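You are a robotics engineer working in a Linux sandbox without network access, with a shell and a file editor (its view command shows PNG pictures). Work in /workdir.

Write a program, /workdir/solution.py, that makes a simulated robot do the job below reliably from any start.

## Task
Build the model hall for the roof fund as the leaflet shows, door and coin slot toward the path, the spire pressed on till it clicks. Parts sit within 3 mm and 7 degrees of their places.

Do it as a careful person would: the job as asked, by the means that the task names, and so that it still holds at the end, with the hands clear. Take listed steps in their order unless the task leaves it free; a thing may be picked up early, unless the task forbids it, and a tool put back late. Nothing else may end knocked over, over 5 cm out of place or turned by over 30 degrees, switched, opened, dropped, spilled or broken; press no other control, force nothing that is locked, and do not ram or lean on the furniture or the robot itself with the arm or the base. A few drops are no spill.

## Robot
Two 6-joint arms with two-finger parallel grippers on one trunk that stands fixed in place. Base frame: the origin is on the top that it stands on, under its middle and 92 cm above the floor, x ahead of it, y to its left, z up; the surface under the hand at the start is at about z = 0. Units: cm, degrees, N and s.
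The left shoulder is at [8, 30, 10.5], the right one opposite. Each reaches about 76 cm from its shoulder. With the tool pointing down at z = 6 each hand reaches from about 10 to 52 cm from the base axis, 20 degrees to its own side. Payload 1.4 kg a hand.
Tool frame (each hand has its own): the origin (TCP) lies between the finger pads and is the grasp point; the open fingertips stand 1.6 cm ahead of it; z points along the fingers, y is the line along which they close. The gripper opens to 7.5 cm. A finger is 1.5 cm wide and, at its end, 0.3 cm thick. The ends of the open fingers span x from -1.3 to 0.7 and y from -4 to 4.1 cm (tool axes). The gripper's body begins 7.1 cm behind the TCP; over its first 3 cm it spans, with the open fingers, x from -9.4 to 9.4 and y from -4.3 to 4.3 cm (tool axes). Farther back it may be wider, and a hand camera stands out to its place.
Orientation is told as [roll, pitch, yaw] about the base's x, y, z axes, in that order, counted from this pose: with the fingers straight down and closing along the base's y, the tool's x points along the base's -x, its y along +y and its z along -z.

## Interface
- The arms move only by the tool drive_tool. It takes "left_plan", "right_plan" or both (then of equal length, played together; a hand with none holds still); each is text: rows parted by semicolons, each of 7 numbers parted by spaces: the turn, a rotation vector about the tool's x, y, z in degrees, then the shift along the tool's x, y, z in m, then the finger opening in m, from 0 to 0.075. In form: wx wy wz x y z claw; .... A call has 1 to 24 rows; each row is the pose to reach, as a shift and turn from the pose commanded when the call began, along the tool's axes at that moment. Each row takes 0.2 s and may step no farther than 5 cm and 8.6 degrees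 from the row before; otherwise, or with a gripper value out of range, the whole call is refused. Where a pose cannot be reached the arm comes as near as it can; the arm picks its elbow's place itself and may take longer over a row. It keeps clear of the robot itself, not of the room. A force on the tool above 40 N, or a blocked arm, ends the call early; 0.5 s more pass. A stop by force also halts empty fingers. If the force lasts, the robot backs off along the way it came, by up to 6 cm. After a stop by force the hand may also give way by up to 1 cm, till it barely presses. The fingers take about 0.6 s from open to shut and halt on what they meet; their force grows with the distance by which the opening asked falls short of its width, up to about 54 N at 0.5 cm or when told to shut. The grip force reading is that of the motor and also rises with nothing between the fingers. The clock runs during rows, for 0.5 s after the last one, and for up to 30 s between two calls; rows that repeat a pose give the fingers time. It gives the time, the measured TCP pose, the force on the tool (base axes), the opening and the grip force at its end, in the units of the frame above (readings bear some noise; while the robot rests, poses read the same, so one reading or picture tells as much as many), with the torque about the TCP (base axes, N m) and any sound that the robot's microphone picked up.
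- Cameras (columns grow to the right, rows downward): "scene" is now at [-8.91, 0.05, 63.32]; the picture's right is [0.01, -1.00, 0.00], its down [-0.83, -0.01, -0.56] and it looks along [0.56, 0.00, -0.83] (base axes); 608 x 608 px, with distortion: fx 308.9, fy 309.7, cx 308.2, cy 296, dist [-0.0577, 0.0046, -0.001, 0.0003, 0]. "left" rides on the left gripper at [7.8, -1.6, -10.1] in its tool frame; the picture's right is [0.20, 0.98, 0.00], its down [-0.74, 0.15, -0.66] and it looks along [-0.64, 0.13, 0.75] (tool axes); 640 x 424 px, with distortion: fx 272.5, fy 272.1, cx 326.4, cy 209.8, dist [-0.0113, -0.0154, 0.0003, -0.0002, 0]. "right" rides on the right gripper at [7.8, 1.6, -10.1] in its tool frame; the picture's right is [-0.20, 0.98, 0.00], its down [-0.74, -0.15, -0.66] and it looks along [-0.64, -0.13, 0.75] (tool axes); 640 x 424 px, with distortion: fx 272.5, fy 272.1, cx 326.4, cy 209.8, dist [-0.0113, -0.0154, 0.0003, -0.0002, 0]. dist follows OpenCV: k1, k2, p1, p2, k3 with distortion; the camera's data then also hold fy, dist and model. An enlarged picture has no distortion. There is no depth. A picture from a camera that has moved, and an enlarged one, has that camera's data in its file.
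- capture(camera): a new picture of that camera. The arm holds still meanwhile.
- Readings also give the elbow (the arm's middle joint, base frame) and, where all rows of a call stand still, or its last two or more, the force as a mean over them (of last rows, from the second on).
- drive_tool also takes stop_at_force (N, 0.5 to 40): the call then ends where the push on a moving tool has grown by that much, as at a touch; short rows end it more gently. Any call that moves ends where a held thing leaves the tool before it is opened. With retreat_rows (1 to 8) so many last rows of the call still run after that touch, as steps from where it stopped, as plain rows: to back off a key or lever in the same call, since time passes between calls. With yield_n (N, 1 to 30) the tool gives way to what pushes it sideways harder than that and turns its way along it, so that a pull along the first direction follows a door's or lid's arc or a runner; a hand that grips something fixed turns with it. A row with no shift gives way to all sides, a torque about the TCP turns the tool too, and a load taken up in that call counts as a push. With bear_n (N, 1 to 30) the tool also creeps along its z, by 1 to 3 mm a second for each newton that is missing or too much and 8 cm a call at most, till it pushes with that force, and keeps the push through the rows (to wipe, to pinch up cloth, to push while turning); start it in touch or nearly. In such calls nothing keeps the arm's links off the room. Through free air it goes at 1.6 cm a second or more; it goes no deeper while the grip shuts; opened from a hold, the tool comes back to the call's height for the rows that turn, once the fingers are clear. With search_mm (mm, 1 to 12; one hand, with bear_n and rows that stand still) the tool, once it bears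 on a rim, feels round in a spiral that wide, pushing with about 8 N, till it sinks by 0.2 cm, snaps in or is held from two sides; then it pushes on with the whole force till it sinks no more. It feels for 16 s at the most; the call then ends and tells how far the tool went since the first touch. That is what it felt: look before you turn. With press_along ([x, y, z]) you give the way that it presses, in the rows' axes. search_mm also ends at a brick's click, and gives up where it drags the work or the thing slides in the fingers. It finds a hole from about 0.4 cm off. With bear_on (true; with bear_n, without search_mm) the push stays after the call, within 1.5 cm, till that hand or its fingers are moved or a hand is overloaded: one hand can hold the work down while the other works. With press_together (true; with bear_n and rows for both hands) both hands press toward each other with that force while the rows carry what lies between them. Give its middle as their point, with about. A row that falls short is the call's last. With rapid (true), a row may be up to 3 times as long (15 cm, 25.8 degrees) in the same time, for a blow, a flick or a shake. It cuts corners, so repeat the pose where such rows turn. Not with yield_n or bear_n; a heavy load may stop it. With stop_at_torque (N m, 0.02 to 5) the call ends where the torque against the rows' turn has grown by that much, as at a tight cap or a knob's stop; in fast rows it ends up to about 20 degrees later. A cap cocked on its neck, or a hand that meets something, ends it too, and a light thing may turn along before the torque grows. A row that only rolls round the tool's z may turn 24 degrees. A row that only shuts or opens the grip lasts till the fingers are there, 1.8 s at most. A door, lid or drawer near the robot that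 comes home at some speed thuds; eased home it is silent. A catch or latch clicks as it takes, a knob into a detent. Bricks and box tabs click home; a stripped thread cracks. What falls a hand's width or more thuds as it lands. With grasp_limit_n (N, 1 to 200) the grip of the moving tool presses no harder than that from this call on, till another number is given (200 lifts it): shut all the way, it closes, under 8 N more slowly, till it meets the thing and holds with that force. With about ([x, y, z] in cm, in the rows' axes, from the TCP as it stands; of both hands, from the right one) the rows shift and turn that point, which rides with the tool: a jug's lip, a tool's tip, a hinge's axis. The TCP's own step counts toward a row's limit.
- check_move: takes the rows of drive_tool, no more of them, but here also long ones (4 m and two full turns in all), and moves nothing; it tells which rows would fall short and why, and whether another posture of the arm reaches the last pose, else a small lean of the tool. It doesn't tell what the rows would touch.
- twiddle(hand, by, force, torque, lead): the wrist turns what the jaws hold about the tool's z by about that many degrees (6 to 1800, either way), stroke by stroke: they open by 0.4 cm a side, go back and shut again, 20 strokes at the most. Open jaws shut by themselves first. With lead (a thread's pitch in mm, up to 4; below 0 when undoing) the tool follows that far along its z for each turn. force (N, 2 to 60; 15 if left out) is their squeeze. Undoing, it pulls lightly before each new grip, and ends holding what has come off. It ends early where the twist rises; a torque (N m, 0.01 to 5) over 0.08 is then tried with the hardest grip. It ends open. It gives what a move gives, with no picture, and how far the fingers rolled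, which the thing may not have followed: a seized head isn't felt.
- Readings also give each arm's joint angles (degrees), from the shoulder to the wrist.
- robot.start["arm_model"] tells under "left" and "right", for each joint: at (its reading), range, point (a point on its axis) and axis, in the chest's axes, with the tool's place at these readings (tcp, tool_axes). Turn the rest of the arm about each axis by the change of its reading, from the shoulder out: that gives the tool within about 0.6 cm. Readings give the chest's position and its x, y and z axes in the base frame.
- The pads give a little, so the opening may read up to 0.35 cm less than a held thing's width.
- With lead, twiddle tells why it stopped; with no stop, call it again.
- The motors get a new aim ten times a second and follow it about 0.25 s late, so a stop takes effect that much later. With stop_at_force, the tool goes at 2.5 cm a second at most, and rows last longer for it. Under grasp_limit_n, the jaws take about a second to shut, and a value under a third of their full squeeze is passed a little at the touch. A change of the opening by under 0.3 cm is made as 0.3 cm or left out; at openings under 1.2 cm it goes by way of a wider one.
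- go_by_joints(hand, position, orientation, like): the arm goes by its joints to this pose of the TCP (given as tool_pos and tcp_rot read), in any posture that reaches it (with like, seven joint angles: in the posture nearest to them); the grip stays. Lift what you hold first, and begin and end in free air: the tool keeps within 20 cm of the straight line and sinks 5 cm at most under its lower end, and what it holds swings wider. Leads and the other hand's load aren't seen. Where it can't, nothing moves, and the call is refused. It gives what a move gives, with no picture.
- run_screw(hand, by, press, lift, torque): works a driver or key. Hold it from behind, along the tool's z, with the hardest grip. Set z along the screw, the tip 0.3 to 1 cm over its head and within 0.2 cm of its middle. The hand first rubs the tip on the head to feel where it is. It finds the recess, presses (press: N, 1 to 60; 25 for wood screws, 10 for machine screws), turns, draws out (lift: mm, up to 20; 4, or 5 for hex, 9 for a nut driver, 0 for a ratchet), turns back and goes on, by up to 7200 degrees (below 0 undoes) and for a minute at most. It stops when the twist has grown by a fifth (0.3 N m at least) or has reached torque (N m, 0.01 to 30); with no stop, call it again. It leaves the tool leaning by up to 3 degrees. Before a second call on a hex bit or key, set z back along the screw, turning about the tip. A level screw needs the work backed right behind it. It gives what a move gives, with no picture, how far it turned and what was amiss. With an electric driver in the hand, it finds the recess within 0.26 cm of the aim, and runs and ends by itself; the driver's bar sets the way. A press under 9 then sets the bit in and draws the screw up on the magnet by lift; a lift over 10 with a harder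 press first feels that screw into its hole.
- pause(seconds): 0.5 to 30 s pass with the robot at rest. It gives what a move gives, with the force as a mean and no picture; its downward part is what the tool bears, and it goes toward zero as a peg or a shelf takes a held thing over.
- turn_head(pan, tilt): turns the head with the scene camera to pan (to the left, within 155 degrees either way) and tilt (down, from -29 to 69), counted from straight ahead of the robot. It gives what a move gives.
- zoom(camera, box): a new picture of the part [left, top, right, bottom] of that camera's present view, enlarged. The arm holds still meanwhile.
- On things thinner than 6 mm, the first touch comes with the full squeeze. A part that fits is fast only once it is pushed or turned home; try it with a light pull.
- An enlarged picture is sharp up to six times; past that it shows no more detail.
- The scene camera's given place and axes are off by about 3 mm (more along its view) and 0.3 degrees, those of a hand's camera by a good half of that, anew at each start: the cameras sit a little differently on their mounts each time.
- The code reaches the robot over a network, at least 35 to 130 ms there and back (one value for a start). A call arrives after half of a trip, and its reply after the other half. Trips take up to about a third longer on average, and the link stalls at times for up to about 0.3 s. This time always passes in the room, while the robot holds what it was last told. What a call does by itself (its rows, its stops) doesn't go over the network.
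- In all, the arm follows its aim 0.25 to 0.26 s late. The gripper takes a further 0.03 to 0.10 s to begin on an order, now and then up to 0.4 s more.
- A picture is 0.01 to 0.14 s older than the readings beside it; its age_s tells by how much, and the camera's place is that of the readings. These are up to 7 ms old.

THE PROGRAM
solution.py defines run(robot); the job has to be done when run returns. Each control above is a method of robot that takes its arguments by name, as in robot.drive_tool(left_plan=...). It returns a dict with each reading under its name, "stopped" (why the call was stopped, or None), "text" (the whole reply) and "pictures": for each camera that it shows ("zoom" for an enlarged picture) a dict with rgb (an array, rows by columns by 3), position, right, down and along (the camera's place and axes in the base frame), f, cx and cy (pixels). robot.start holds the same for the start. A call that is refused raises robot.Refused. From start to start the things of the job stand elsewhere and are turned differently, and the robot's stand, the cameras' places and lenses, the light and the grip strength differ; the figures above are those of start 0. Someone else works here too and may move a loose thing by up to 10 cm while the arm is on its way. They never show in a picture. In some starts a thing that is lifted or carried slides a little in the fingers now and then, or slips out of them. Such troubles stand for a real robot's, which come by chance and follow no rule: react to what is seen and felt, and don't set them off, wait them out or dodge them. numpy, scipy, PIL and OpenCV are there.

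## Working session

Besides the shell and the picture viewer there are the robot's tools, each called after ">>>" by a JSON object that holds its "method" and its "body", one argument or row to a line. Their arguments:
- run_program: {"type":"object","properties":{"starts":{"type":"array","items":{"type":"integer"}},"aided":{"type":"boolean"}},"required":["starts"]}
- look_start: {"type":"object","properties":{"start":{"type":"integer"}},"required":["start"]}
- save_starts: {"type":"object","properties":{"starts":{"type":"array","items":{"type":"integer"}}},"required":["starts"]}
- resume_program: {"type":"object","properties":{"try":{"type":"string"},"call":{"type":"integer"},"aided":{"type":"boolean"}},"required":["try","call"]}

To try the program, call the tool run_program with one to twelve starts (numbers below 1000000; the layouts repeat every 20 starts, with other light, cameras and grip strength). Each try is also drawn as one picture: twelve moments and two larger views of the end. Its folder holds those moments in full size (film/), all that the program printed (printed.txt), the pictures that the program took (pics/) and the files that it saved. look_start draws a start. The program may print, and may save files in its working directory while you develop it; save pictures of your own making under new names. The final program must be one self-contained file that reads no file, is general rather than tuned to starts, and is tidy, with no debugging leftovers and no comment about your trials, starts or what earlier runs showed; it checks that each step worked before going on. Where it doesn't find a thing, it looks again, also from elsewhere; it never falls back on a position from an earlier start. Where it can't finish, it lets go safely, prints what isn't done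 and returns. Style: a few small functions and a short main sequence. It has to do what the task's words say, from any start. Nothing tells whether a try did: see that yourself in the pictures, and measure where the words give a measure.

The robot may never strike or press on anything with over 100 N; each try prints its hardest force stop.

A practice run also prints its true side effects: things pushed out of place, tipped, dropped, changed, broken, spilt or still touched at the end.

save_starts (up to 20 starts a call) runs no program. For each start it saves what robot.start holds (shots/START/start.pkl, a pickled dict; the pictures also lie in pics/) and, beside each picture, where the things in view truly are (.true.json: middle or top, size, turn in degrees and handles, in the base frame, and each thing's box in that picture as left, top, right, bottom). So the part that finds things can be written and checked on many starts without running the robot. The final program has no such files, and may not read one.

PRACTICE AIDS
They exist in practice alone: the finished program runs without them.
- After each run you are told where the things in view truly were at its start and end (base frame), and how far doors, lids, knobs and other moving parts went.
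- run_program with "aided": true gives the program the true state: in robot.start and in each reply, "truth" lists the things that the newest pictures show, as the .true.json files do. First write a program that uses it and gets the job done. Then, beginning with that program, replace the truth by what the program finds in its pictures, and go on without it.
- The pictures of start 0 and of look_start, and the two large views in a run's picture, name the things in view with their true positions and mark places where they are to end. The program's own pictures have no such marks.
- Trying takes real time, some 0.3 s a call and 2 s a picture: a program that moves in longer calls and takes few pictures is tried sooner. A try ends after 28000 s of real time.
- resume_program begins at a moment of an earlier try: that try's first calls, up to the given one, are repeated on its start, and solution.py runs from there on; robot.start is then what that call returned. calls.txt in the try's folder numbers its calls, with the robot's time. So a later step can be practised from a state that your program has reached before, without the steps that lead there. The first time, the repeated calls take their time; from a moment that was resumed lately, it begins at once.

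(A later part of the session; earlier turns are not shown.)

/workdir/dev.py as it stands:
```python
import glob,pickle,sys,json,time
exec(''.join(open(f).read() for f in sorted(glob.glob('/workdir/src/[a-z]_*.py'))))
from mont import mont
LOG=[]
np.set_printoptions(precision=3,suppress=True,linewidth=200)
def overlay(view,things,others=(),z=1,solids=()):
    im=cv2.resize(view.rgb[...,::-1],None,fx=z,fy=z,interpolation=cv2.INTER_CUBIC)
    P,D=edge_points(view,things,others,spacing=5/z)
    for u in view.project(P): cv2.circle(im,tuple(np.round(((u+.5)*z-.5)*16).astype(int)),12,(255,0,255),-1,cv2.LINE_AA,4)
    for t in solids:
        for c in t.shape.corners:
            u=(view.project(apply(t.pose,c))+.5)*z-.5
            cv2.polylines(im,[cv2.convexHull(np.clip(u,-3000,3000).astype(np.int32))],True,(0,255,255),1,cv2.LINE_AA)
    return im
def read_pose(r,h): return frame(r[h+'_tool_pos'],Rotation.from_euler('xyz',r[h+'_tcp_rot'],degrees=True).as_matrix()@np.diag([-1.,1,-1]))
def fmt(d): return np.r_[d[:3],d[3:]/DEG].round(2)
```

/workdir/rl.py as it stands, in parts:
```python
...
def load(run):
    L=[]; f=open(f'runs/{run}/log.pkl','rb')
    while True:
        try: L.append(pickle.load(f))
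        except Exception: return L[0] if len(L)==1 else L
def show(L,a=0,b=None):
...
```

>>> {"method": "run_program", "body": {
  "starts": [41,43,45,44,49,51,33,34,35,36]
}}

```text
start 41: the program ran to its end; ended at 1247 s after 729 calls; force stops 0; side effects: none; picture: runs/016_start41/film.png
truly, at the start (base frame, cm): corner post middle [23.8, -19.8, 6.0], turned -90.0 degrees; corner post middle [23.8, -25.3, 6.0], turned -90.0 degrees; corner post middle [29.3, -19.8, 6.0], turned -90.0 degrees; corner post middle [29.3, -25.3, 6.0], turned -90.0 degrees; door wall middle [23.8, 15.2, 5.3], turned -90.0 degrees; long window wall middle [29.8, 15.2, 5.3], turned -90.0 degrees; short window wall middle [35.8, 11.2, 5.3], turned -90.0 degrees; short window wall middle [35.8, 20.7, 5.3], turned -90.0 degrees; model roof middle [44.3, -25.3, 5.2], turned -90.0 degrees; bell tower middle [45.8, 21.2, 4.4], turned -90.0 degrees; chimney middle [45.8, 9.2, 3.8], turned -90.0 degrees; door step middle [45.8, 1.2, 2.8], turned -90.0 degrees; lawn sign middle [23.8, -31.8, 4.7], turned -90.0 degrees; model tree middle [30.3, -31.8, 5.6], turned -90.0 degrees; spire middle [45.8, 15.2, 4.0], turned -90.0 degrees; measuring cup middle [33.9, 38.0, 3.0], turned 110.0 degrees
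truly, at the end (base frame, cm): corner post middle [28.2, -10.4, 6.6], turned 0.0 degrees; corner post middle [28.2, 0.7, 6.6], turned -89.0 degrees; door wall middle [28.1, -4.9, 7.3], turned -90.0 degrees; model roof middle [32.0, -4.9, 13.0], turned -90.0 degrees; bell tower middle [31.9, -4.9, 17.6], turned 180.0 degrees; chimney middle [34.6, -10.2, 15.8], turned 180.0 degrees; door step middle [26.4, -4.9, 4.3], turned -90.0 degrees; lawn sign middle [23.8, -31.8, 4.7], turned -90.0 degrees; model tree middle [23.7, 1.7, 6.1], turned -60.0 degrees; spire middle [31.9, -4.9, 21.0], turned -120.0 degrees; measuring cup middle [33.9, 38.0, 3.0], turned 110.0 degrees; dinner bun middle [49.0, -44.5, 2.2]; soup bowl middle [49.5, 36.0, 2.7], turned 90.0 degrees; dinner bun middle [49.1, -54.1, 2.4]; kitchen scale tare button middle [49.4, 58.5, 1.9], slid to -0.0 (shut 0.0, open 0.2); pie plate middle [36.0, 62.0, 1.2], turned 90.0 degrees
truly, parts that move: kitchen scale tare button slides from 0 (shut) to 2 (open) mm: -0 at the start, -0 to -0 on the way, -0 at the end
Trying anew: no way was found to bring the sign to its place
Trying anew: no way was found to bring the sign to its place
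Trying anew: no way was found to bring the sign to its place
Trying anew: no way was found to bring the sign to its place
Trying anew: no way was found to bring the sign to its place
Trying anew: no way was found to bring the sign to its place
Given up: the sign could not be built in. Not built in: sign.

start 43: the program ran to its end; ended at 646 s after 373 calls; force stops 0; side effects: none; picture: runs/016_start43/film.png
truly, at the start (base frame, cm): corner post middle [23.8, -19.8, 6.0], turned -90.0 degrees; corner post middle [23.8, -25.3, 6.0], turned -90.0 degrees; corner post middle [29.3, -19.8, 6.0], turned -90.0 degrees; corner post middle [29.3, -25.3, 6.0], turned -90.0 degrees; door wall middle [23.8, 15.2, 5.3], turned -90.0 degrees; long window wall middle [29.8, 15.2, 5.3], turned -90.0 degrees; short window wall middle [35.8, 11.2, 5.3], turned -90.0 degrees; short window wall middle [35.8, 20.7, 5.3], turned -90.0 degrees; model roof middle [44.3, -25.3, 5.2], turned -90.0 degrees; bell tower middle [45.8, 21.2, 4.4], turned -90.0 degrees; chimney middle [45.8, 9.2, 3.8], turned -90.0 degrees; door step middle [45.8, 1.2, 2.8], turned -90.0 degrees; lawn sign middle [23.8, -31.8, 4.7], turned -90.0 degrees; model tree middle [30.3, -31.8, 5.6], turned -90.0 degrees; spire middle [45.8, 15.2, 4.0], turned -90.0 degrees; measuring cup middle [33.9, 38.0, 3.0], turned 110.0 degrees
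truly, at the end (base frame, cm): corner post middle [19.6, -17.1, 2.9], turned -72.0 degrees; corner post middle [35.4, -10.3, 6.6], turned 90.0 degrees; corner post middle [28.2, -10.3, 6.6], turned 0.0 degrees; corner post middle [35.4, 0.7, 6.6], turned 180.0 degrees; door wall middle [23.8, 15.2, 5.3], turned -90.0 degrees; long window wall middle [29.8, 15.2, 5.3], turned -90.0 degrees; short window wall middle [35.8, 11.2, 5.3], turned -90.0 degrees; short window wall middle [35.8, 20.7, 5.3], turned -90.0 degrees; model roof middle [44.3, -25.3, 5.2], turned -90.0 degrees; bell tower middle [45.8, 21.2, 4.4], turned -90.0 degrees; chimney middle [45.8, 9.2, 3.8], turned -90.0 degrees; door step middle [45.8, 1.2, 2.8], turned -90.0 degrees; lawn sign middle [23.8, -31.8, 4.7], turned -90.0 degrees; model tree middle [30.3, -31.8, 5.6], turned -90.0 degrees; spire middle [45.8, 15.2, 4.0], turned -90.0 degrees; measuring cup middle [33.9, 38.0, 3.0], turned 110.0 degrees
Trying anew: stopped in row 4 (right hand): the held thing left the tool; the commanded pose is now the measured one
Trying anew: no post was found
Trying anew: no post was found
Trying anew: no post was found
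Trying anew: no post was found
Trying anew: no post was found
Trying anew: no post was found
Given up: the post could not be built in. Not built in: post, short wall, short wall, long wall, door wall, step, roof, chimney, tower, spire, tree, sign.

start 45: the program ran to its end; ended at 1388 s after 772 calls; force stops 0; side effects: none; picture: runs/016_start45/film.png
truly, at the start (base frame, cm): corner post middle [23.8, -19.8, 6.0], turned -90.0 degrees; corner post middle [23.8, -25.3, 6.0], turned -90.0 degrees; corner post middle [29.3, -19.8, 6.0], turned -90.0 degrees; corner post middle [29.3, -25.3, 6.0], turned -90.0 degrees; door wall middle [23.8, 15.2, 5.3], turned -90.0 degrees; long window wall middle [29.8, 15.2, 5.3], turned -90.0 degrees; short window wall middle [35.8, 11.2, 5.3], turned -90.0 degrees; short window wall middle [35.8, 20.7, 5.3], turned -90.0 degrees; model roof middle [44.3, -25.3, 5.2], turned -90.0 degrees; bell tower middle [45.8, 21.2, 4.4], turned -90.0 degrees; chimney middle [45.8, 9.2, 3.8], turned -90.0 degrees; door step middle [45.8, 1.2, 2.8], turned -90.0 degrees; lawn sign middle [23.8, -31.8, 4.7], turned -90.0 degrees; model tree middle [30.3, -31.8, 5.6], turned -90.0 degrees; spire middle [45.8, 15.2, 4.0], turned -90.0 degrees; measuring cup middle [33.9, 38.0, 3.0], turned 110.0 degrees
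truly, at the end (base frame, cm): corner post middle [28.2, -10.4, 6.6], turned 0.0 degrees; corner post middle [28.2, 0.7, 6.6], turned -90.0 degrees; door wall middle [28.1, -4.9, 7.3], turned -90.0 degrees; model roof middle [31.9, -4.9, 13.0], turned -90.0 degrees; bell tower middle [32.0, -4.9, 17.6], turned -180.0 degrees; chimney middle [34.5, -10.0, 15.8], turned -180.0 degrees; door step middle [26.3, -4.9, 4.3], turned -90.0 degrees; lawn sign middle [23.7, -11.5, 5.2], turned -90.0 degrees; model tree middle [23.7, 1.7, 6.1], turned -59.0 degrees; spire middle [32.0, -4.9, 21.0], turned -120.0 degrees; measuring cup middle [33.9, 38.0, 3.0], turned 110.0 degrees; dinner bun middle [49.0, -44.5, 2.2]; dinner bun middle [49.1, -54.1, 2.4]; soup bowl middle [49.5, 36.0, 2.7], turned 90.0 degrees; kitchen scale tare button middle [49.4, 58.5, 1.9], slid to -0.0 (shut 0.0, open 0.2); pie plate middle [36.0, 62.0, 1.2], turned 90.0 degrees
truly, parts that move: kitchen scale tare button slides from 0 (shut) to 2 (open) mm: -0 at the start, -0 to -0 on the way, -0 at the end
The hall is built.

start 44: the program ran to its end; ended at 1532 s after 843 calls; force stops 0; side effects: none; picture: runs/016_start44/film.png
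truly, at the start (base frame, cm): corner post middle [23.8, -4.8, 6.0], turned -90.0 degrees; corner post middle [23.8, -10.3, 6.0], turned -90.0 degrees; corner post middle [29.3, -4.8, 6.0], turned -90.0 degrees; corner post middle [29.3, -10.3, 6.0], turned -90.0 degrees; door wall middle [23.8, 30.2, 5.3], turned -90.0 degrees; long window wall middle [29.8, 30.2, 5.3], turned -90.0 degrees; short window wall middle [35.8, 26.2, 5.3], turned -90.0 degrees; short window wall middle [35.8, 35.7, 5.3], turned -90.0 degrees; model roof middle [44.3, -10.3, 5.2], turned -90.0 degrees; bell tower middle [45.8, 36.2, 4.4], turned -90.0 degrees; chimney middle [45.8, 24.2, 3.8], turned -90.0 degrees; door step middle [45.8, 16.2, 2.8], turned -90.0 degrees; lawn sign middle [23.8, -16.8, 4.7], turned -90.0 degrees; model tree middle [30.3, -16.8, 5.6], turned -90.0 degrees; spire middle [45.8, 30.2, 4.0], turned -90.0 degrees; dinner bun middle [49.0, -29.5, 2.2]
truly, at the end (base frame, cm): corner post middle [28.3, 4.6, 6.6], turned 0.0 degrees; corner post middle [28.3, 15.6, 6.6], turned -90.0 degrees; door wall middle [28.1, 10.2, 7.3], turned -90.0 degrees; model roof middle [31.9, 10.2, 13.0], turned -90.0 degrees; bell tower middle [31.9, 10.2, 17.6], turned -90.0 degrees; chimney middle [34.5, 5.0, 15.8], turned -90.0 degrees; door step middle [26.3, 10.2, 4.3], turned -90.0 degrees; lawn sign middle [23.7, 3.5, 5.2], turned -90.0 degrees; model tree middle [23.7, 16.8, 6.1], turned -1.0 degrees; spire middle [31.9, 10.2, 21.0], turned -119.0 degrees; measuring cup middle [33.9, 53.0, 3.0], turned 110.0 degrees; dinner bun middle [49.1, -39.1, 2.4]; soup bowl middle [49.5, 51.0, 2.7], turned 90.0 degrees; dinner bun middle [49.0, -29.5, 2.2]; baking sheet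 middle [55.0, -34.0, 1.0], turned 180.0 degrees; dinner bun middle [61.2, -38.9, 2.3]
Trying anew: the hand camera does not show what it should
The hall is built.

start 49: the program ran to its end; ended at 1262 s after 730 calls; force stops 0; side effects: none; picture: runs/016_start49/film.png
truly, at the start (base frame, cm): corner post middle [18.8, -4.8, 6.0], turned -90.0 degrees; corner post middle [18.8, -10.3, 6.0], turned -90.0 degrees; corner post middle [24.3, -4.8, 6.0], turned -90.0 degrees; corner post middle [24.3, -10.3, 6.0], turned -90.0 degrees; door wall middle [18.8, 30.2, 5.3], turned -90.0 degrees; long window wall middle [24.8, 30.2, 5.3], turned -90.0 degrees; short window wall middle [30.8, 26.2, 5.3], turned -90.0 degrees; short window wall middle [30.8, 35.7, 5.3], turned -90.0 degrees; model roof middle [39.3, -10.3, 5.2], turned -90.0 degrees; bell tower middle [40.8, 36.2, 4.4], turned -90.0 degrees; chimney middle [40.8, 24.2, 3.8], turned -90.0 degrees; door step middle [40.8, 16.2, 2.8], turned -90.0 degrees; lawn sign middle [18.8, -16.8, 4.7], turned -90.0 degrees; model tree middle [25.3, -16.8, 5.6], turned -90.0 degrees; spire middle [40.8, 30.2, 4.0], turned -90.0 degrees; dinner bun middle [44.0, -29.5, 2.2]
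truly, at the end (base frame, cm): corner post middle [23.2, 4.7, 6.6], turned 0.0 degrees; corner post middle [23.2, 15.7, 6.6], turned -90.0 degrees; door wall middle [23.0, 10.2, 7.3], turned -90.0 degrees; model roof middle [26.7, 10.1, 13.0], turned -90.0 degrees; bell tower middle [26.8, 10.1, 17.6], turned -180.0 degrees; chimney middle [29.4, 4.9, 15.8], turned 180.0 degrees; door step middle [21.3, 10.2, 4.3], turned -90.0 degrees; lawn sign middle [18.7, 3.6, 5.2], turned -90.0 degrees; model tree middle [18.7, 16.8, 6.1], turned -1.0 degrees; spire middle [26.8, 10.1, 21.0], turned -150.0 degrees; measuring cup middle [28.9, 53.0, 3.0], turned 110.0 degrees; dinner bun middle [44.1, -39.1, 2.4]; soup bowl middle [44.5, 51.0, 2.7], turned 90.0 degrees; dinner bun middle [44.0, -29.5, 2.2]; baking sheet middle [50.0, -34.0, 1.0], turned 180.0 degrees; dinner bun middle [56.2, -38.9, 2.3]
The hall is built.

start 51: the program ran to its end; ended at 1179 s after 689 calls; force stops 0; side effects: none; picture: runs/016_start51/film.png
truly, at the start (base frame, cm): corner post middle [18.8, 0.2, 6.0], turned -90.0 degrees; corner post middle [18.8, -5.3, 6.0], turned -90.0 degrees; corner post middle [24.3, 0.2, 6.0], turned -90.0 degrees; corner post middle [24.3, -5.3, 6.0], turned -90.0 degrees; door wall middle [18.8, 35.2, 5.3], turned -90.0 degrees; long window wall middle [24.8, 35.2, 5.3], turned -90.0 degrees; short window wall middle [30.8, 31.2, 5.3], turned -90.0 degrees; short window wall middle [30.8, 40.7, 5.3], turned -90.0 degrees; model roof middle [39.3, -5.3, 5.2], turned -90.0 degrees; bell tower middle [40.8, 41.2, 4.4], turned -90.0 degrees; chimney middle [40.8, 29.2, 3.8], turned -90.0 degrees; door step middle [40.8,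 21.2, 2.8], turned -90.0 degrees; lawn sign middle [18.8, -11.8, 4.7], turned -90.0 degrees; model tree middle [25.3, -11.8, 5.6], turned -90.0 degrees; spire middle [40.8, 35.2, 4.0], turned -90.0 degrees; dinner bun middle [44.1, -34.1, 2.4]
truly, at the end (base frame, cm): corner post middle [23.2, 9.7, 6.6], turned -1.0 degrees; corner post middle [23.2, 20.7, 6.6], turned -90.0 degrees; door wall middle [23.1, 15.2, 7.3], turned -90.0 degrees; model roof middle [27.0, 15.1, 13.0], turned -90.0 degrees; bell tower middle [27.0, 15.1, 17.6], turned -180.0 degrees; chimney middle [29.5, 9.9, 15.8], turned -90.0 degrees; door step middle [21.3, 15.2, 4.3], turned -90.0 degrees; lawn sign middle [18.7, 8.6, 5.2], turned -90.0 degrees; model tree middle [18.7, 21.8, 6.1], turned 0.0 degrees; spire middle [27.0, 15.1, 21.0], turned -121.0 degrees; measuring cup middle [28.9, 58.0, 3.0], turned 110.0 degrees; dinner bun middle [44.1, -34.1, 2.4]; soup bowl middle [44.5, 56.0, 2.7], turned 90.0 degrees; dinner bun middle [44.0, -24.5, 2.2]; dinner bun middle [56.2, -33.9, 2.3]; star cookie mould middle [58.0, 51.0, 1.1], turned 90.0 degrees
The hall is built.

start 33: the program ran to its end; ended at 1423 s after 784 calls; force stops 0; side effects: none; picture: runs/016_start33/film.png
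truly, at the start (base frame, cm): corner post middle [23.8, -9.8, 6.0], turned -90.0 degrees; corner post middle [23.8, -15.3, 6.0], turned -90.0 degrees; corner post middle [29.3, -9.8, 6.0], turned -90.0 degrees; corner post middle [29.3, -15.3, 6.0], turned -90.0 degrees; door wall middle [23.8, 25.2, 5.3], turned -90.0 degrees; long window wall middle [29.8, 25.2, 5.3], turned -90.0 degrees; short window wall middle [35.8, 21.2, 5.3], turned -90.0 degrees; short window wall middle [35.8, 30.7, 5.3], turned -90.0 degrees; model roof middle [44.3, -15.3, 5.2], turned -90.0 degrees; bell tower middle [45.8, 31.2, 4.4], turned -90.0 degrees; chimney middle [45.8, 19.2, 3.8], turned -90.0 degrees; door step middle [45.8, 11.2, 2.8], turned -90.0 degrees; lawn sign middle [23.8, -21.8, 4.7], turned -90.0 degrees; model tree middle [30.3, -21.8, 5.6], turned -90.0 degrees; spire middle [45.8, 25.2, 4.0], turned -90.0 degrees; dinner bun middle [49.0, -34.5, 2.2]
truly, at the end (base frame, cm): corner post middle [28.2, -0.4, 6.6], turned 0.0 degrees; corner post middle [28.2, 10.7, 6.6], turned -90.0 degrees; door wall middle [28.0, 5.1, 7.3], turned -90.0 degrees; model roof middle [31.8, 5.2, 13.0], turned -90.0 degrees; bell tower middle [31.8, 5.2, 17.6], turned 180.0 degrees; chimney middle [34.3, 0.0, 15.8], turned -180.0 degrees; door step middle [26.3, 5.2, 4.3], turned -90.0 degrees; lawn sign middle [23.7, -1.4, 5.2], turned -90.0 degrees; model tree middle [23.7, 11.7, 6.1], turned -59.0 degrees; spire middle [31.8, 5.2, 21.0], turned -149.0 degrees; measuring cup middle [33.9, 48.0, 3.0], turned 110.0 degrees; dinner bun middle [49.1, -44.1, 2.4]; soup bowl middle [49.5, 46.0, 2.7], turned 90.0 degrees; dinner bun middle [49.0, -34.5, 2.2]; baking sheet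 middle [55.0, -39.0, 1.0], turned 180.0 degrees; dinner bun middle [61.2, -43.9, 2.3]
truly, parts that move: kitchen scale tare button slides from 0 (shut) to 2 (open) mm: -0 at the start, -0 to -0 on the way, -0 at the end
Trying anew: stopped in row 4 (right hand): the held thing left the tool; the commanded pose is now the measured one
The hall is built.

start 34: the program ran to its end; ended at 1668 s after 908 calls; force stops 0; side effects: none; picture: runs/016_start34/film.png
truly, at the start (base frame, cm): corner post middle [23.8, -9.8, 6.0], turned -90.0 degrees; corner post middle [23.8, -15.3, 6.0], turned -90.0 degrees; corner post middle [29.3, -9.8, 6.0], turned -90.0 degrees; corner post middle [29.3, -15.3, 6.0], turned -90.0 degrees; door wall middle [23.8, 25.2, 5.3], turned -90.0 degrees; long window wall middle [29.8, 25.2, 5.3], turned -90.0 degrees; short window wall middle [35.8, 21.2, 5.3], turned -90.0 degrees; short window wall middle [35.8, 30.7, 5.3], turned -90.0 degrees; model roof middle [44.3, -15.3, 5.2], turned -90.0 degrees; bell tower middle [45.8, 31.2, 4.4], turned -90.0 degrees; chimney middle [45.8, 19.2, 3.8], turned -90.0 degrees; door step middle [45.8, 11.2, 2.8], turned -90.0 degrees; lawn sign middle [23.8, -21.8, 4.7], turned -90.0 degrees; model tree middle [30.3, -21.8, 5.6], turned -90.0 degrees; spire middle [45.8, 25.2, 4.0], turned -90.0 degrees; dinner bun middle [49.0, -34.5, 2.2]
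truly, at the end (base frame, cm): corner post middle [28.3, -0.4, 6.6], turned 0.0 degrees; corner post middle [28.3, 10.7, 6.6], turned -90.0 degrees; door wall middle [28.2, 5.1, 7.3], turned -90.0 degrees; model roof middle [31.9, 5.1, 13.0], turned -90.0 degrees; bell tower middle [32.0, 5.0, 17.6], turned 180.0 degrees; chimney middle [34.5, -0.1, 15.8], turned 179.0 degrees; door step middle [26.4, 5.1, 4.3], turned -90.0 degrees; lawn sign middle [23.8, -1.4, 5.2], turned -90.0 degrees; model tree middle [23.8, 11.7, 6.1], turned -60.0 degrees; spire middle [32.0, 5.0, 21.0], turned -149.0 degrees; measuring cup middle [33.9, 48.0, 3.0], turned 110.0 degrees; soup bowl middle [49.5, 46.0, 2.7], turned 90.0 degrees; dinner bun middle [49.1, -44.1, 2.4]; dinner bun middle [49.0, -34.5, 2.2]; baking sheet middle [55.0, -39.0, 1.0], turned 180.0 degrees; dinner bun middle [61.2, -43.9, 2.3]
truly, parts that move: kitchen scale tare button slides from 0 (shut) to 2 (open) mm: -0 at the start, -0 to -0 on the way, -0 at the end
The hall is built.

start 35: the program ran to its end; ended at 1332 s after 754 calls; force stops 0; side effects: none; picture: runs/016_start35/film.png
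truly, at the start (base frame, cm): corner post middle [23.8, -9.8, 6.0], turned -90.0 degrees; corner post middle [23.8, -15.3, 6.0], turned -90.0 degrees; corner post middle [29.3, -9.8, 6.0], turned -90.0 degrees; corner post middle [29.3, -15.3, 6.0], turned -90.0 degrees; door wall middle [23.8, 25.2, 5.3], turned -90.0 degrees; long window wall middle [29.8, 25.2, 5.3], turned -90.0 degrees; short window wall middle [35.8, 21.2, 5.3], turned -90.0 degrees; short window wall middle [35.8, 30.7, 5.3], turned -90.0 degrees; model roof middle [44.3, -15.3, 5.2], turned -90.0 degrees; bell tower middle [45.8, 31.2, 4.4], turned -90.0 degrees; chimney middle [45.8, 19.2, 3.8], turned -90.0 degrees; door step middle [45.8, 11.2, 2.8], turned -90.0 degrees; lawn sign middle [23.8, -21.8, 4.7], turned -90.0 degrees; model tree middle [30.3, -21.8, 5.6], turned -90.0 degrees; spire middle [45.8, 25.2, 4.0], turned -90.0 degrees; dinner bun middle [49.0, -34.5, 2.2]
truly, at the end (base frame, cm): corner post middle [28.2, -0.4, 6.6], turned 0.0 degrees; corner post middle [28.1, 10.6, 6.6], turned -90.0 degrees; door wall middle [28.0, 5.2, 7.3], turned -90.0 degrees; model roof middle [31.7, 5.0, 13.0], turned -90.0 degrees; bell tower middle [31.7, 5.0, 17.6], turned 180.0 degrees; chimney middle [34.3, -0.2, 15.8], turned -179.0 degrees; door step middle [26.3, 5.2, 4.3], turned -89.0 degrees; lawn sign middle [23.7, -1.5, 5.2], turned -90.0 degrees; model tree middle [23.6, 11.7, 6.1], turned -61.0 degrees; spire middle [31.7, 5.0, 21.0], turned -150.0 degrees; measuring cup middle [33.9, 48.0, 3.0], turned 110.0 degrees; dinner bun middle [49.1, -44.1, 2.4]; soup bowl middle [49.5, 46.0, 2.7], turned 90.0 degrees; dinner bun middle [49.0, -34.5, 2.2]; baking sheet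 middle [55.0, -39.0, 1.0], turned 180.0 degrees; dinner bun middle [61.2, -43.9, 2.3]
truly, parts that move: kitchen scale tare button slides from 0 (shut) to 2 (open) mm: -0 at the start, -0 to -0 on the way, -0 at the end
The hall is built.

start 36: the program ran to its end; ended at 1434 s after 806 calls; force stops 0; side effects: none; picture: runs/016_start36/film.png
truly, at the start (base frame, cm): corner post middle [23.8, -9.8, 6.0], turned -90.0 degrees; corner post middle [23.8, -15.3, 6.0], turned -90.0 degrees; corner post middle [29.3, -9.8, 6.0], turned -90.0 degrees; corner post middle [29.3, -15.3, 6.0], turned -90.0 degrees; door wall middle [23.8, 25.2, 5.3], turned -90.0 degrees; long window wall middle [29.8, 25.2, 5.3], turned -90.0 degrees; short window wall middle [35.8, 21.2, 5.3], turned -90.0 degrees; short window wall middle [35.8, 30.7, 5.3], turned -90.0 degrees; model roof middle [44.3, -15.3, 5.2], turned -90.0 degrees; bell tower middle [45.8, 31.2, 4.4], turned -90.0 degrees; chimney middle [45.8, 19.2, 3.8], turned -90.0 degrees; door step middle [45.8, 11.2, 2.8], turned -90.0 degrees; lawn sign middle [23.8, -21.8, 4.7], turned -90.0 degrees; model tree middle [30.3, -21.8, 5.6], turned -90.0 degrees; spire middle [45.8, 25.2, 4.0], turned -90.0 degrees; dinner bun middle [49.0, -34.5, 2.2]
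truly, at the end (base frame, cm): corner post middle [28.2, -0.4, 6.6], turned 0.0 degrees; corner post middle [28.2, 10.6, 6.6], turned -90.0 degrees; door wall middle [28.0, 5.1, 7.3], turned -90.0 degrees; model roof middle [31.8, 5.1, 13.0], turned -90.0 degrees; bell tower middle [31.9, 5.1, 17.6], turned 90.0 degrees; chimney middle [34.4, -0.1, 15.8], turned 179.0 degrees; door step middle [26.2, 5.1, 4.3], turned -91.0 degrees; lawn sign middle [23.7, -1.4, 5.2], turned -90.0 degrees; model tree middle [23.7, 11.7, 6.1], turned -61.0 degrees; spire middle [31.9, 5.1, 21.0], turned -150.0 degrees; measuring cup middle [33.9, 48.0, 3.0], turned 110.0 degrees; dinner bun middle [49.1, -44.1, 2.4]; soup bowl middle [49.5, 46.0, 2.7], turned 90.0 degrees; dinner bun middle [49.0, -34.5, 2.2]; baking sheet middle [55.0, -39.0, 1.0], turned 180.0 degrees; dinner bun middle [61.2, -43.9, 2.3]
truly, parts that move: kitchen scale tare button slides from 0 (shut) to 2 (open) mm: -0 at the start, -0 to -0 on the way, -0 at the end
The hall is built.
```

```bash
cd /workdir; python3 sm.py 016 43 33 44 34 | cut -c1-250; python3 - <<'EOF'
from rl import *
for r in (43,33):
    L=load('016_start%d'%r)
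    for i,e in enumerate(L):
        if e[0]=='drive' and e[6]: show(L,i-8,i+6); print(e[7]); print(L[i+2][7] if L[i+2][0]=='drive' else '')
EOF
```

```text
== 016_start43
   146 STOP stopped in row 4 (right hand): the held thing left the tool; the commanded pose is now the measured one
   147 TROUBLE held: stopped in row 4 (right hand): the held thing left the tool; the commanded pose is now the measured one
   149 TROUBLE stopped in row 4 (right hand): the held thing left the tool; the commanded pose is now the measured one | ent209 [ 0.05 -0.01 -1.23] n1 [1.25] | post 0.95 [0.02 0.02 0.03]
   342 TROUBLE no post was found
   385 TROUBLE no post was found
   428 TROUBLE no post was found
   471 TROUBLE no post was found
   514 TROUBLE no post was found
   557 TROUBLE no post was found 
   cpu 23    557 TROUBLE no po
== 016_start33
62 S0 t=94 | ent129 [ 0.01 -0.03 -1.34] n4 [1.42] | post 0.94 [-0.    0.01  0.05] | ent200 [ 0.03 -0.05 -1.37] n3 [1.39] | post 0.97 [-0.01 -0.    0.03]
368 S3 t=393 | ent409 [-0.02 -0.   -1.35] n0 [1.42] | post 0.97 [ 0.   -0.   -0.01]
750 S8 t=715 | step 0.74 [ 0.18 -0.17  0.01] | step 0.91 [-0.01  0.    0.  ]
889 S9 t=842 loc916:0.00
   919 STOP stopped in row 4 (right hand): the held thing left the tool; the commanded pose is now the measured one
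   920 TROUBLE held: stopped in row 4 (right hand): the held thing left the tool; the commanded pose is now the measured one
   922 TROUBLE stopped in row 4 (right hand): the held thing left the tool; the commanded pose is now the measured one | roof 0.90 [-0.01 -0.03  0.07]
994 S10 t=944 | ROOF 0.96 [-0.03  0.06  0.29] | chimney 0.81 [ 0.01  0.02 -0.02]
1084 S11 t=1026 | ent1170 [ 0.15  0.07 -1.01] n8 [0.11, 0.12, 1.11] | tower 0.86 [-0.03 -0.02  0.04]
1180 S12 t=1128 | ROOF 0.93 [-0.14  0.12  0.14] loc1212:0.00 click@16 | spire 0.77 [ 0.01 -0.01  0.08]
1285 S13 t=1239 | ROOF 0.95 [-0.07  0.04 -0.14] | ent1355 [-0.05 -0.04 -1.45] n4 [0.08, 1.55] | tree 0.91 [ 0.01 -0.02 -0.05]
   1420 SLID held sign 0.93 [-0.05  0.    0.   -0.18  2.71  0.05]
   1438 SLID held sign 0.94 [ 0.06 -0.01  0.    0.2  -3.77 -0.02] | sign 0.95 [ 0.01 -0.    0.01] | ROOF 0.94 [-0.07  0.04 -0.15] | (head) step 0.92 [0.05 0.   0.  ] | (head) roof 0.94 [-0.07  0.05  0.01] | (head) tower 0.83 [ 0.01 -0.02  0.01] | (he
   cpu 106    1438 SLID held si
== 016_start44
56 S0 t=79 | ent102 [-0.01 -0.   -1.33] n1 [1.39] | post 0.96 [ 0.01 -0.01  0.01] | ent181 [ 0.02  0.02 -1.35] n4 [1.32] | post 0.95 [-0.03 -0.01 -0.  ]
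262 S2 t=282 | ent349 [-0.02 -0.01 -1.35] n11 [1.41] | post 0.97 [ 0.   -0.02 -0.02]
452 S4 t=478 | ent511 [-0.28  0.05 -1.48] n3 [1.46] | short wall 0.86 [ 0.01  0.04 -0.03]
   567 SLID held short wall 0.87 [-0.16  0.05  0.03 -0.75 -2.51 -0.07] | ent611 [-0.03 -0.   -1.52] n5 [1.51] | short wall 0.85 [ 0.02 -0.01 -0.12]
   660 SLID held long wall 0.88 [-0.18  0.06  0.09 -0.63 -1.65  0.13] | ent705 [-0.08  0.16 -1.42] n6 [1.49] | long wall 0.82 [-0.02  0.04  0.26] | (head) long wall 0.96 [ 0.08 -0.11 -0.  ]
740 S7 t=724 | ent793 [-0.03  0.07 -1.27] n0 [1.34] | door wall 0.83 [0.01 0.04 0.11]
815 S8 t=785 | step 0.79 [ 0.12 -0.03  0.01] | step 0.93 [ 0.01  0.05 -0.02]
926 S9 t=876 loc932:0.24
   934 TROUBLE the hand camera does not show what it should | roof 0.92 [-0.02 -0.09  0.18]
1054 S10 t=1022 | ROOF 0.91 [-0.05  0.09  0.07] | chimney 0.83 [-0.   -0.02 -0.03]
1169 S11 t=1133 | ent1274 [ 0.    0.04 -0.92] n16 [0.03, 0.9] | tower 0.81 [-0.02  0.    0.02]
1288 S12 t=1251 | ROOF 0.89 [-0.01  0.08  0.08] loc1314:0.00 | ent1362 [ 0.25 -0.15 -0.81] n6 [0.79] click@19 | spire 0.80 [ 0.04 -0.01  0.08]
1392 S13 t=1360 | ROOF 0.89 [0.05 0.02 0.06] | tree 0.89 [ 0.01  0.02 -0.01]
1478 S14 t=1454 | ent1542 [ 0.07 -0.07 -1.49] n6 [1.49] | sign 0.97 [ 0.01 -0.04 -0.  ] | ROOF 0.89 [0.05 0.02 0.04] | (head) step 0.91 [-0.03  0.06 -0.01] | (head) roof 0.87 [0.05 0.02 0.02] | (head) tower 0.81 [ 0.01 -0.02  0.  ] | (head) spire 0.8
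   cpu 102 1478 S14 t=1454 | en
== 016_start34
61 S0 t=89 | ent140 [-0.02 -0.01 -1.34] n9 [1.4] | post 0.94 [-0.01 -0.01 -0.02] | post 0.95 [ 0.01 -0.   -0.03]
296 S2 t=313 | ent361 [-0.02  0.01 -1.39] n6 [1.43] | post 0.96 [-0.   -0.01 -0.05]
371 S3 t=385 | ent438 [-0.02 -0.01 -1.33] n6 [1.46] | post 0.97 [-0.01 -0.01 -0.02]
   485 SLID held short wall 0.89 [-0.    0.03  0.18 -0.94 -2.16 -0.1 ]
   492 SLID held short wall 0.97 [ 0.08  0.01  0.23 -0.19 -1.7   0.01] | short wall 0.86 [0.01 0.03 0.01]
   908 SLID held step 0.95 [ 0.09 -0.   -0.13 -0.45 -0.07 -0.07]
   932 SLID held step 0.92 [-0.27  0.03 -0.05  1.03  8.37 -0.14] | ent933 [-0.18 -0.02 -0.14] n3 [0.16, 0.28, 0.54] | ent973 [-0.06  0.05 -0.19] n8 [-0.01, 0.03, 0.33] | ent1003 [ 0.01 -0.02 -0.19] n11 [0.29, 0.32, 0.34] | ent1071 [ 0.29 -0.07  0.19]
1140 S9 t=1082 loc1168:0.00 | roof 0.93 [-0.   -0.07  0.04]
1252 S10 t=1197 | ROOF 0.91 [-0.05 -0.02 -0.04] | chimney 0.82 [ 0.01  0.01 -0.01]
1442 S12 t=1361 | ROOF 0.90 [-0.04 -0.05  0.01] loc1474:0.00 click@19 | spire 0.80 [ 0.   -0.    0.08]
1549 S13 t=1468 | ROOF 0.91 [ 0.07 -0.11 -0.16]
   1630 SLID held tree 0.89 [-0.03 -0.   -0.    0.2   2.4  -0.04] | ent1631 [-0.03 -0.05 -1.52] n8 [0.12, 1.52] | tree 0.91 [ 0.01 -0.02 -0.06]
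1641 S14 t=1564 | sign 0.97 [ 0.01  0.   -0.01] | ROOF 0.91 [ 0.07 -0.11 -0.3 ] | (head) step 0.93 [ 0.03 -0.02 -0.02] | (head) roof 0.89 [ 0.07 -0.12  0.02] | (head) tower 0.84 [ 0.03 -0.05  0.01] | (head) spire 0.85 [0.05 0.02 0.01] | (head) sign 0
   cpu 103 1641 S14 t=1564 | si
138 look f=272 found 0.92 err [-0.08  0.01  0.02 -0.05  0.07  0.03]
139   refit post 0.86 [-0.01 -0.01  0.   -0.01  0.02  0.36]
140 grasp miss [-0.16  0.09  0.1   0.17 -0.61 -0.51]
141 drive r 4 q [ 29.8 -17.1 127.2  61.6  77.4 -61.5] q-c [-0.22  0.53 -0.02  0.37  0.3  -0.14] w 1.74 F [ 2.9 -0.4  0. ] 
142 drive r 12 q [ 29.7 -17.9 122.1  67.2  77.4 -61.6] q-c [-0.1  -0.24  0.59 -0.16 -0.01 -0.07] w 1.74 F [-1.5 -1.6 -2.2] 
143 located 0.903 [-0.    0.02 -0.03 -0.05  0.06 -0.07] [0.12 0.12 0.12 0.39 0.39 0.37]
144 look f=272 found 0.90 err [-0.07 -0.04  0.09 -0.13  0.01  0.02]
145   refit held post 0.83 [-0.04 -0.02  0.02  0.09  0.19 -0.01]
146 drive r 4 q [ 29.7 -37.3 121.9  67.1  77.9 -61.4] q-c [ 0.01 -0.1  -0.25 -0.06  0.5   0.23] w 0.0 F [-0.6  1.7  1. ] stopped in row 4 (right hand): the held thing left the tool; the commanded pose is now the measured one
147 trouble held: stopped in row 4 (right hand): the held thing left the tool; the commanded pose is now the measured one
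148 drive r 4 q [ 29.7 -37.3 121.8  67.1  77.9 -61.3] q-c [ 0.02 -0.   -0.01 -0.    0.01  0.06] w 0.0 F [ 0.4  0.  -0.6] 
149 trouble stopped in row 4 (right hand): the held thing left the tool; the commanded pose is now the measured one
150 drive r 4 q [ 29.7 -37.2 121.8  67.1  77.9 -61.3] q-c [ 0.04  0.   -0.02 -0.    0.    0.02] w 0.99 F [-0.4  1.5  0. ] 
151 drive r 10 q [ 29.5 -35.4 116.8  70.6  77.9 -61.4] q-c [-0.15  0.43  0.56 -0.37 -0.01 -0.06] w 0.99 F [ 0.1  3.1 -0.6] 
t: 153.7
left_tool_pos: [37.89, 44.89, 24.93]
left_tcp_rot: [1.0, -53.6, 24.2]
left_contact_force: [-0.9, 0.2, -0.3]
left_torque: [0.01, 0.09, -0.01]
left_width: 7.5
left_grip_force: 0.1
left_joint angles: [-24.8, -17.1, 0.0, 104.8, 38.7, 90.5, -0.4]
left_elbow: [0.8, 27.6, 35.7]
right_tool_pos: [23.14, -20.56, 17.24]
right_tcp_rot: [-20.8, -22.9, 98.3]
right_contact_force: [-0.6, 1.7, 1.0]
right_torque: [-0.01, -0.04, -0.1]
right_width: 0.0
right_grip_force: 39.0
right_joint angles: [29.7, -37.3, 0.0, 121.8, 67.2, 77.9, -61.4]
right_elbow: [-6.2, -36.9, 31.49]
right joints allow a turn about the tool's z of: [210.0, -50.0]
chest position: [-0.01, -0.01, 10.51]
chest axes: [[1.0, 0.0, 0.0], [0.0, 1.0, 0.0], [0.0, 0.0, 1.0]]
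head pan, tilt: [0.0, 55.1]
stopped in row 4 (right hand): the held thing left the tool; the commanded pose is now the measured one
t: 155.2
left_tool_pos: [37.88, 44.89, 24.93]
left_tcp_rot: [1.1, -53.6, 24.1]
left_contact_force: [0.3, -0.3, 0.3]
left_mean force: [0.02, -0.15, 0.26]
left_torque: [0.05, 0.0, 0.0]
left_width: 7.5
left_grip_force: 0.1
left_joint angles: [-24.7, -17.1, 0.0, 104.8, 38.7, 90.6, -0.4]
left_elbow: [0.8, 27.6, 35.7]
right_tool_pos: [23.14, -20.56, 17.25]
right_tcp_rot: [-20.8, -22.9, 98.3]
right_contact_force: [0.4, 0.0, -0.6]
right_mean force: [-0.2, 0.48, 0.04]
right_torque: [0.01, 0.03, 0.0]
right_width: 0.0
right_grip_force: 38.6
right_joint angles: [29.7, -37.3, 0.0, 121.8, 67.2, 77.9, -61.3]
right_elbow: [-6.11, -36.89, 31.49]
right joints allow a turn about the tool's z of: [210.0, -50.0]
chest position: [-0.01, -0.01, 10.51]
chest axes: [[1.0, 0.0, 0.0], [0.0, 1.0, 0.0], [0.0, 0.0, 1.0]]
head pan, tilt: [0.0, 55.1]
911 look f=272 found 0.97 err [-0.03 -0.08 -0.05 -0.05 -0.35  0.13]
912   refit roof 0.97 [ 0.   -0.   -0.   -0.06  0.   -0.04]
913 grasp miss [ 0.01 -0.07  0.    0.16  0.03  0.01]
914 drive r 4 q [ 23.2  14.3  98.5  39.5 100.   22. ] q-c [ 0.08 -0.98  0.27 -0.05  0.08 -0.01] w 3.38 F [-3.2 -1.7  1.1] 
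915 drive r 9 q [ 23.2  14.3  96.4  43.2 100.   22. ] q-c [-0.01  0.49  0.98  0.36  0.01 -0.03] w 3.38 F [-3.4 -1.3 -3.9] 
916 located 0.0 [-0.  0. -0. -0. -0.  0.] [0.13 0.13 0.13 0.39 0.39 0.37]
917 look f=272 found 0.00 err [0. 0. 0. 0. 0. 0.]
918   refit held roof 0.97 [ 0.    0.   -0.01 -0.02  0.01  0.02]
919 drive r 4 q [ 23.1  -0.1  96.   43.5 100.   22. ] q-c [-0.06  0.97 -0.39  0.27 -0.01  0.03] w 0.0 F [-0.1 -0.6 -0.2] stopped in row 4 (right hand): the held thing left the tool; the commanded pose is now the measured one
920 trouble held: stopped in row 4 (right hand): the held thing left the tool; the commanded pose is now the measured one
921 drive r 4 q [ 23.1  -0.1  96.   43.5 100.   22. ] q-c [0. 0. 0. 0. 0. 0.] w 0.0 F [ 0.7  0.8 -0.7] 
922 trouble stopped in row 4 (right hand): the held thing left the tool; the commanded pose is now the measured one
923 drive r 4 q [ 23.1  -0.1  96.   43.5 100.   22. ] q-c [-0.01 -0.    0.    0.    0.   -0.01] w 1.0 F [-1.4 -0.1 -0.4] 
924 drive r 10 q [ 23.1   0.6  91.1  47.8 100.   22. ] q-c [-0.01  0.02  0.7  -0.32  0.02  0.01] w 1.0 F [-0.6 -0.8 -1.5] 
t: 874.5
left_tool_pos: [37.82, 44.74, 24.48]
left_tcp_rot: [-0.3, -53.2, 26.0]
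left_contact_force: [0.6, -0.6, -0.9]
left_torque: [0.0, 0.0, 0.01]
left_width: 5.4
left_grip_force: 0.0
left_joint angles: [-24.6, -17.3, 0.0, 105.7, 38.5, 90.9, 0.8]
left_elbow: [0.69, 27.62, 35.69]
right_tool_pos: [42.83, -15.65, 19.39]
right_tcp_rot: [9.2, -40.7, -6.0]
right_contact_force: [-0.1, -0.6, -0.2]
right_torque: [0.02, 0.01, 0.0]
right_width: 0.0
right_grip_force: 36.2
right_joint angles: [23.1, -0.1, 0.0, 96.0, 43.5, 100.0, 22.0]
right_elbow: [7.8, -29.19, 36.9]
right joints allow a turn about the tool's z of: [90.0, -140.0]
chest position: [0.01, -0.01, 10.49]
chest axes: [[1.0, 0.0, 0.0], [0.0, 1.0, 0.0], [0.0, 0.0, 1.0]]
head pan, tilt: [0.1, 54.9]
heard: thud
stopped in row 4 (right hand): the held thing left the tool; the commanded pose is now the measured one
t: 876.1
left_tool_pos: [37.82, 44.75, 24.48]
left_tcp_rot: [-0.3, -53.1, 26.0]
left_contact_force: [0.2, -1.0, 0.1]
left_mean force: [-0.01, -0.32, -0.15]
left_torque: [-0.01, -0.02, 0.01]
left_width: 5.4
left_grip_force: 0.0
left_joint angles: [-24.6, -17.3, 0.0, 105.7, 38.5, 90.9, 0.8]
left_elbow: [0.69, 27.62, 35.69]
right_tool_pos: [42.83, -15.65, 19.39]
right_tcp_rot: [9.2, -40.7, -6.0]
right_contact_force: [0.7, 0.8, -0.7]
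right_mean force: [0.08, 0.01, 0.11]
right_torque: [0.01, -0.01, -0.01]
right_width: 0.0
right_grip_force: 36.2
right_joint angles: [23.1, -0.1, 0.0, 96.0, 43.5, 100.0, 22.0]
right_elbow: [7.8, -29.19, 36.9]
right joints allow a turn about the tool's z of: [90.0, -140.0]
chest position: [0.01, -0.01, 10.49]
chest axes: [[1.0, 0.0, 0.0], [0.0, 1.0, 0.0], [0.0, 0.0, 1.0]]
head pan, tilt: [0.1, 54.9]
```

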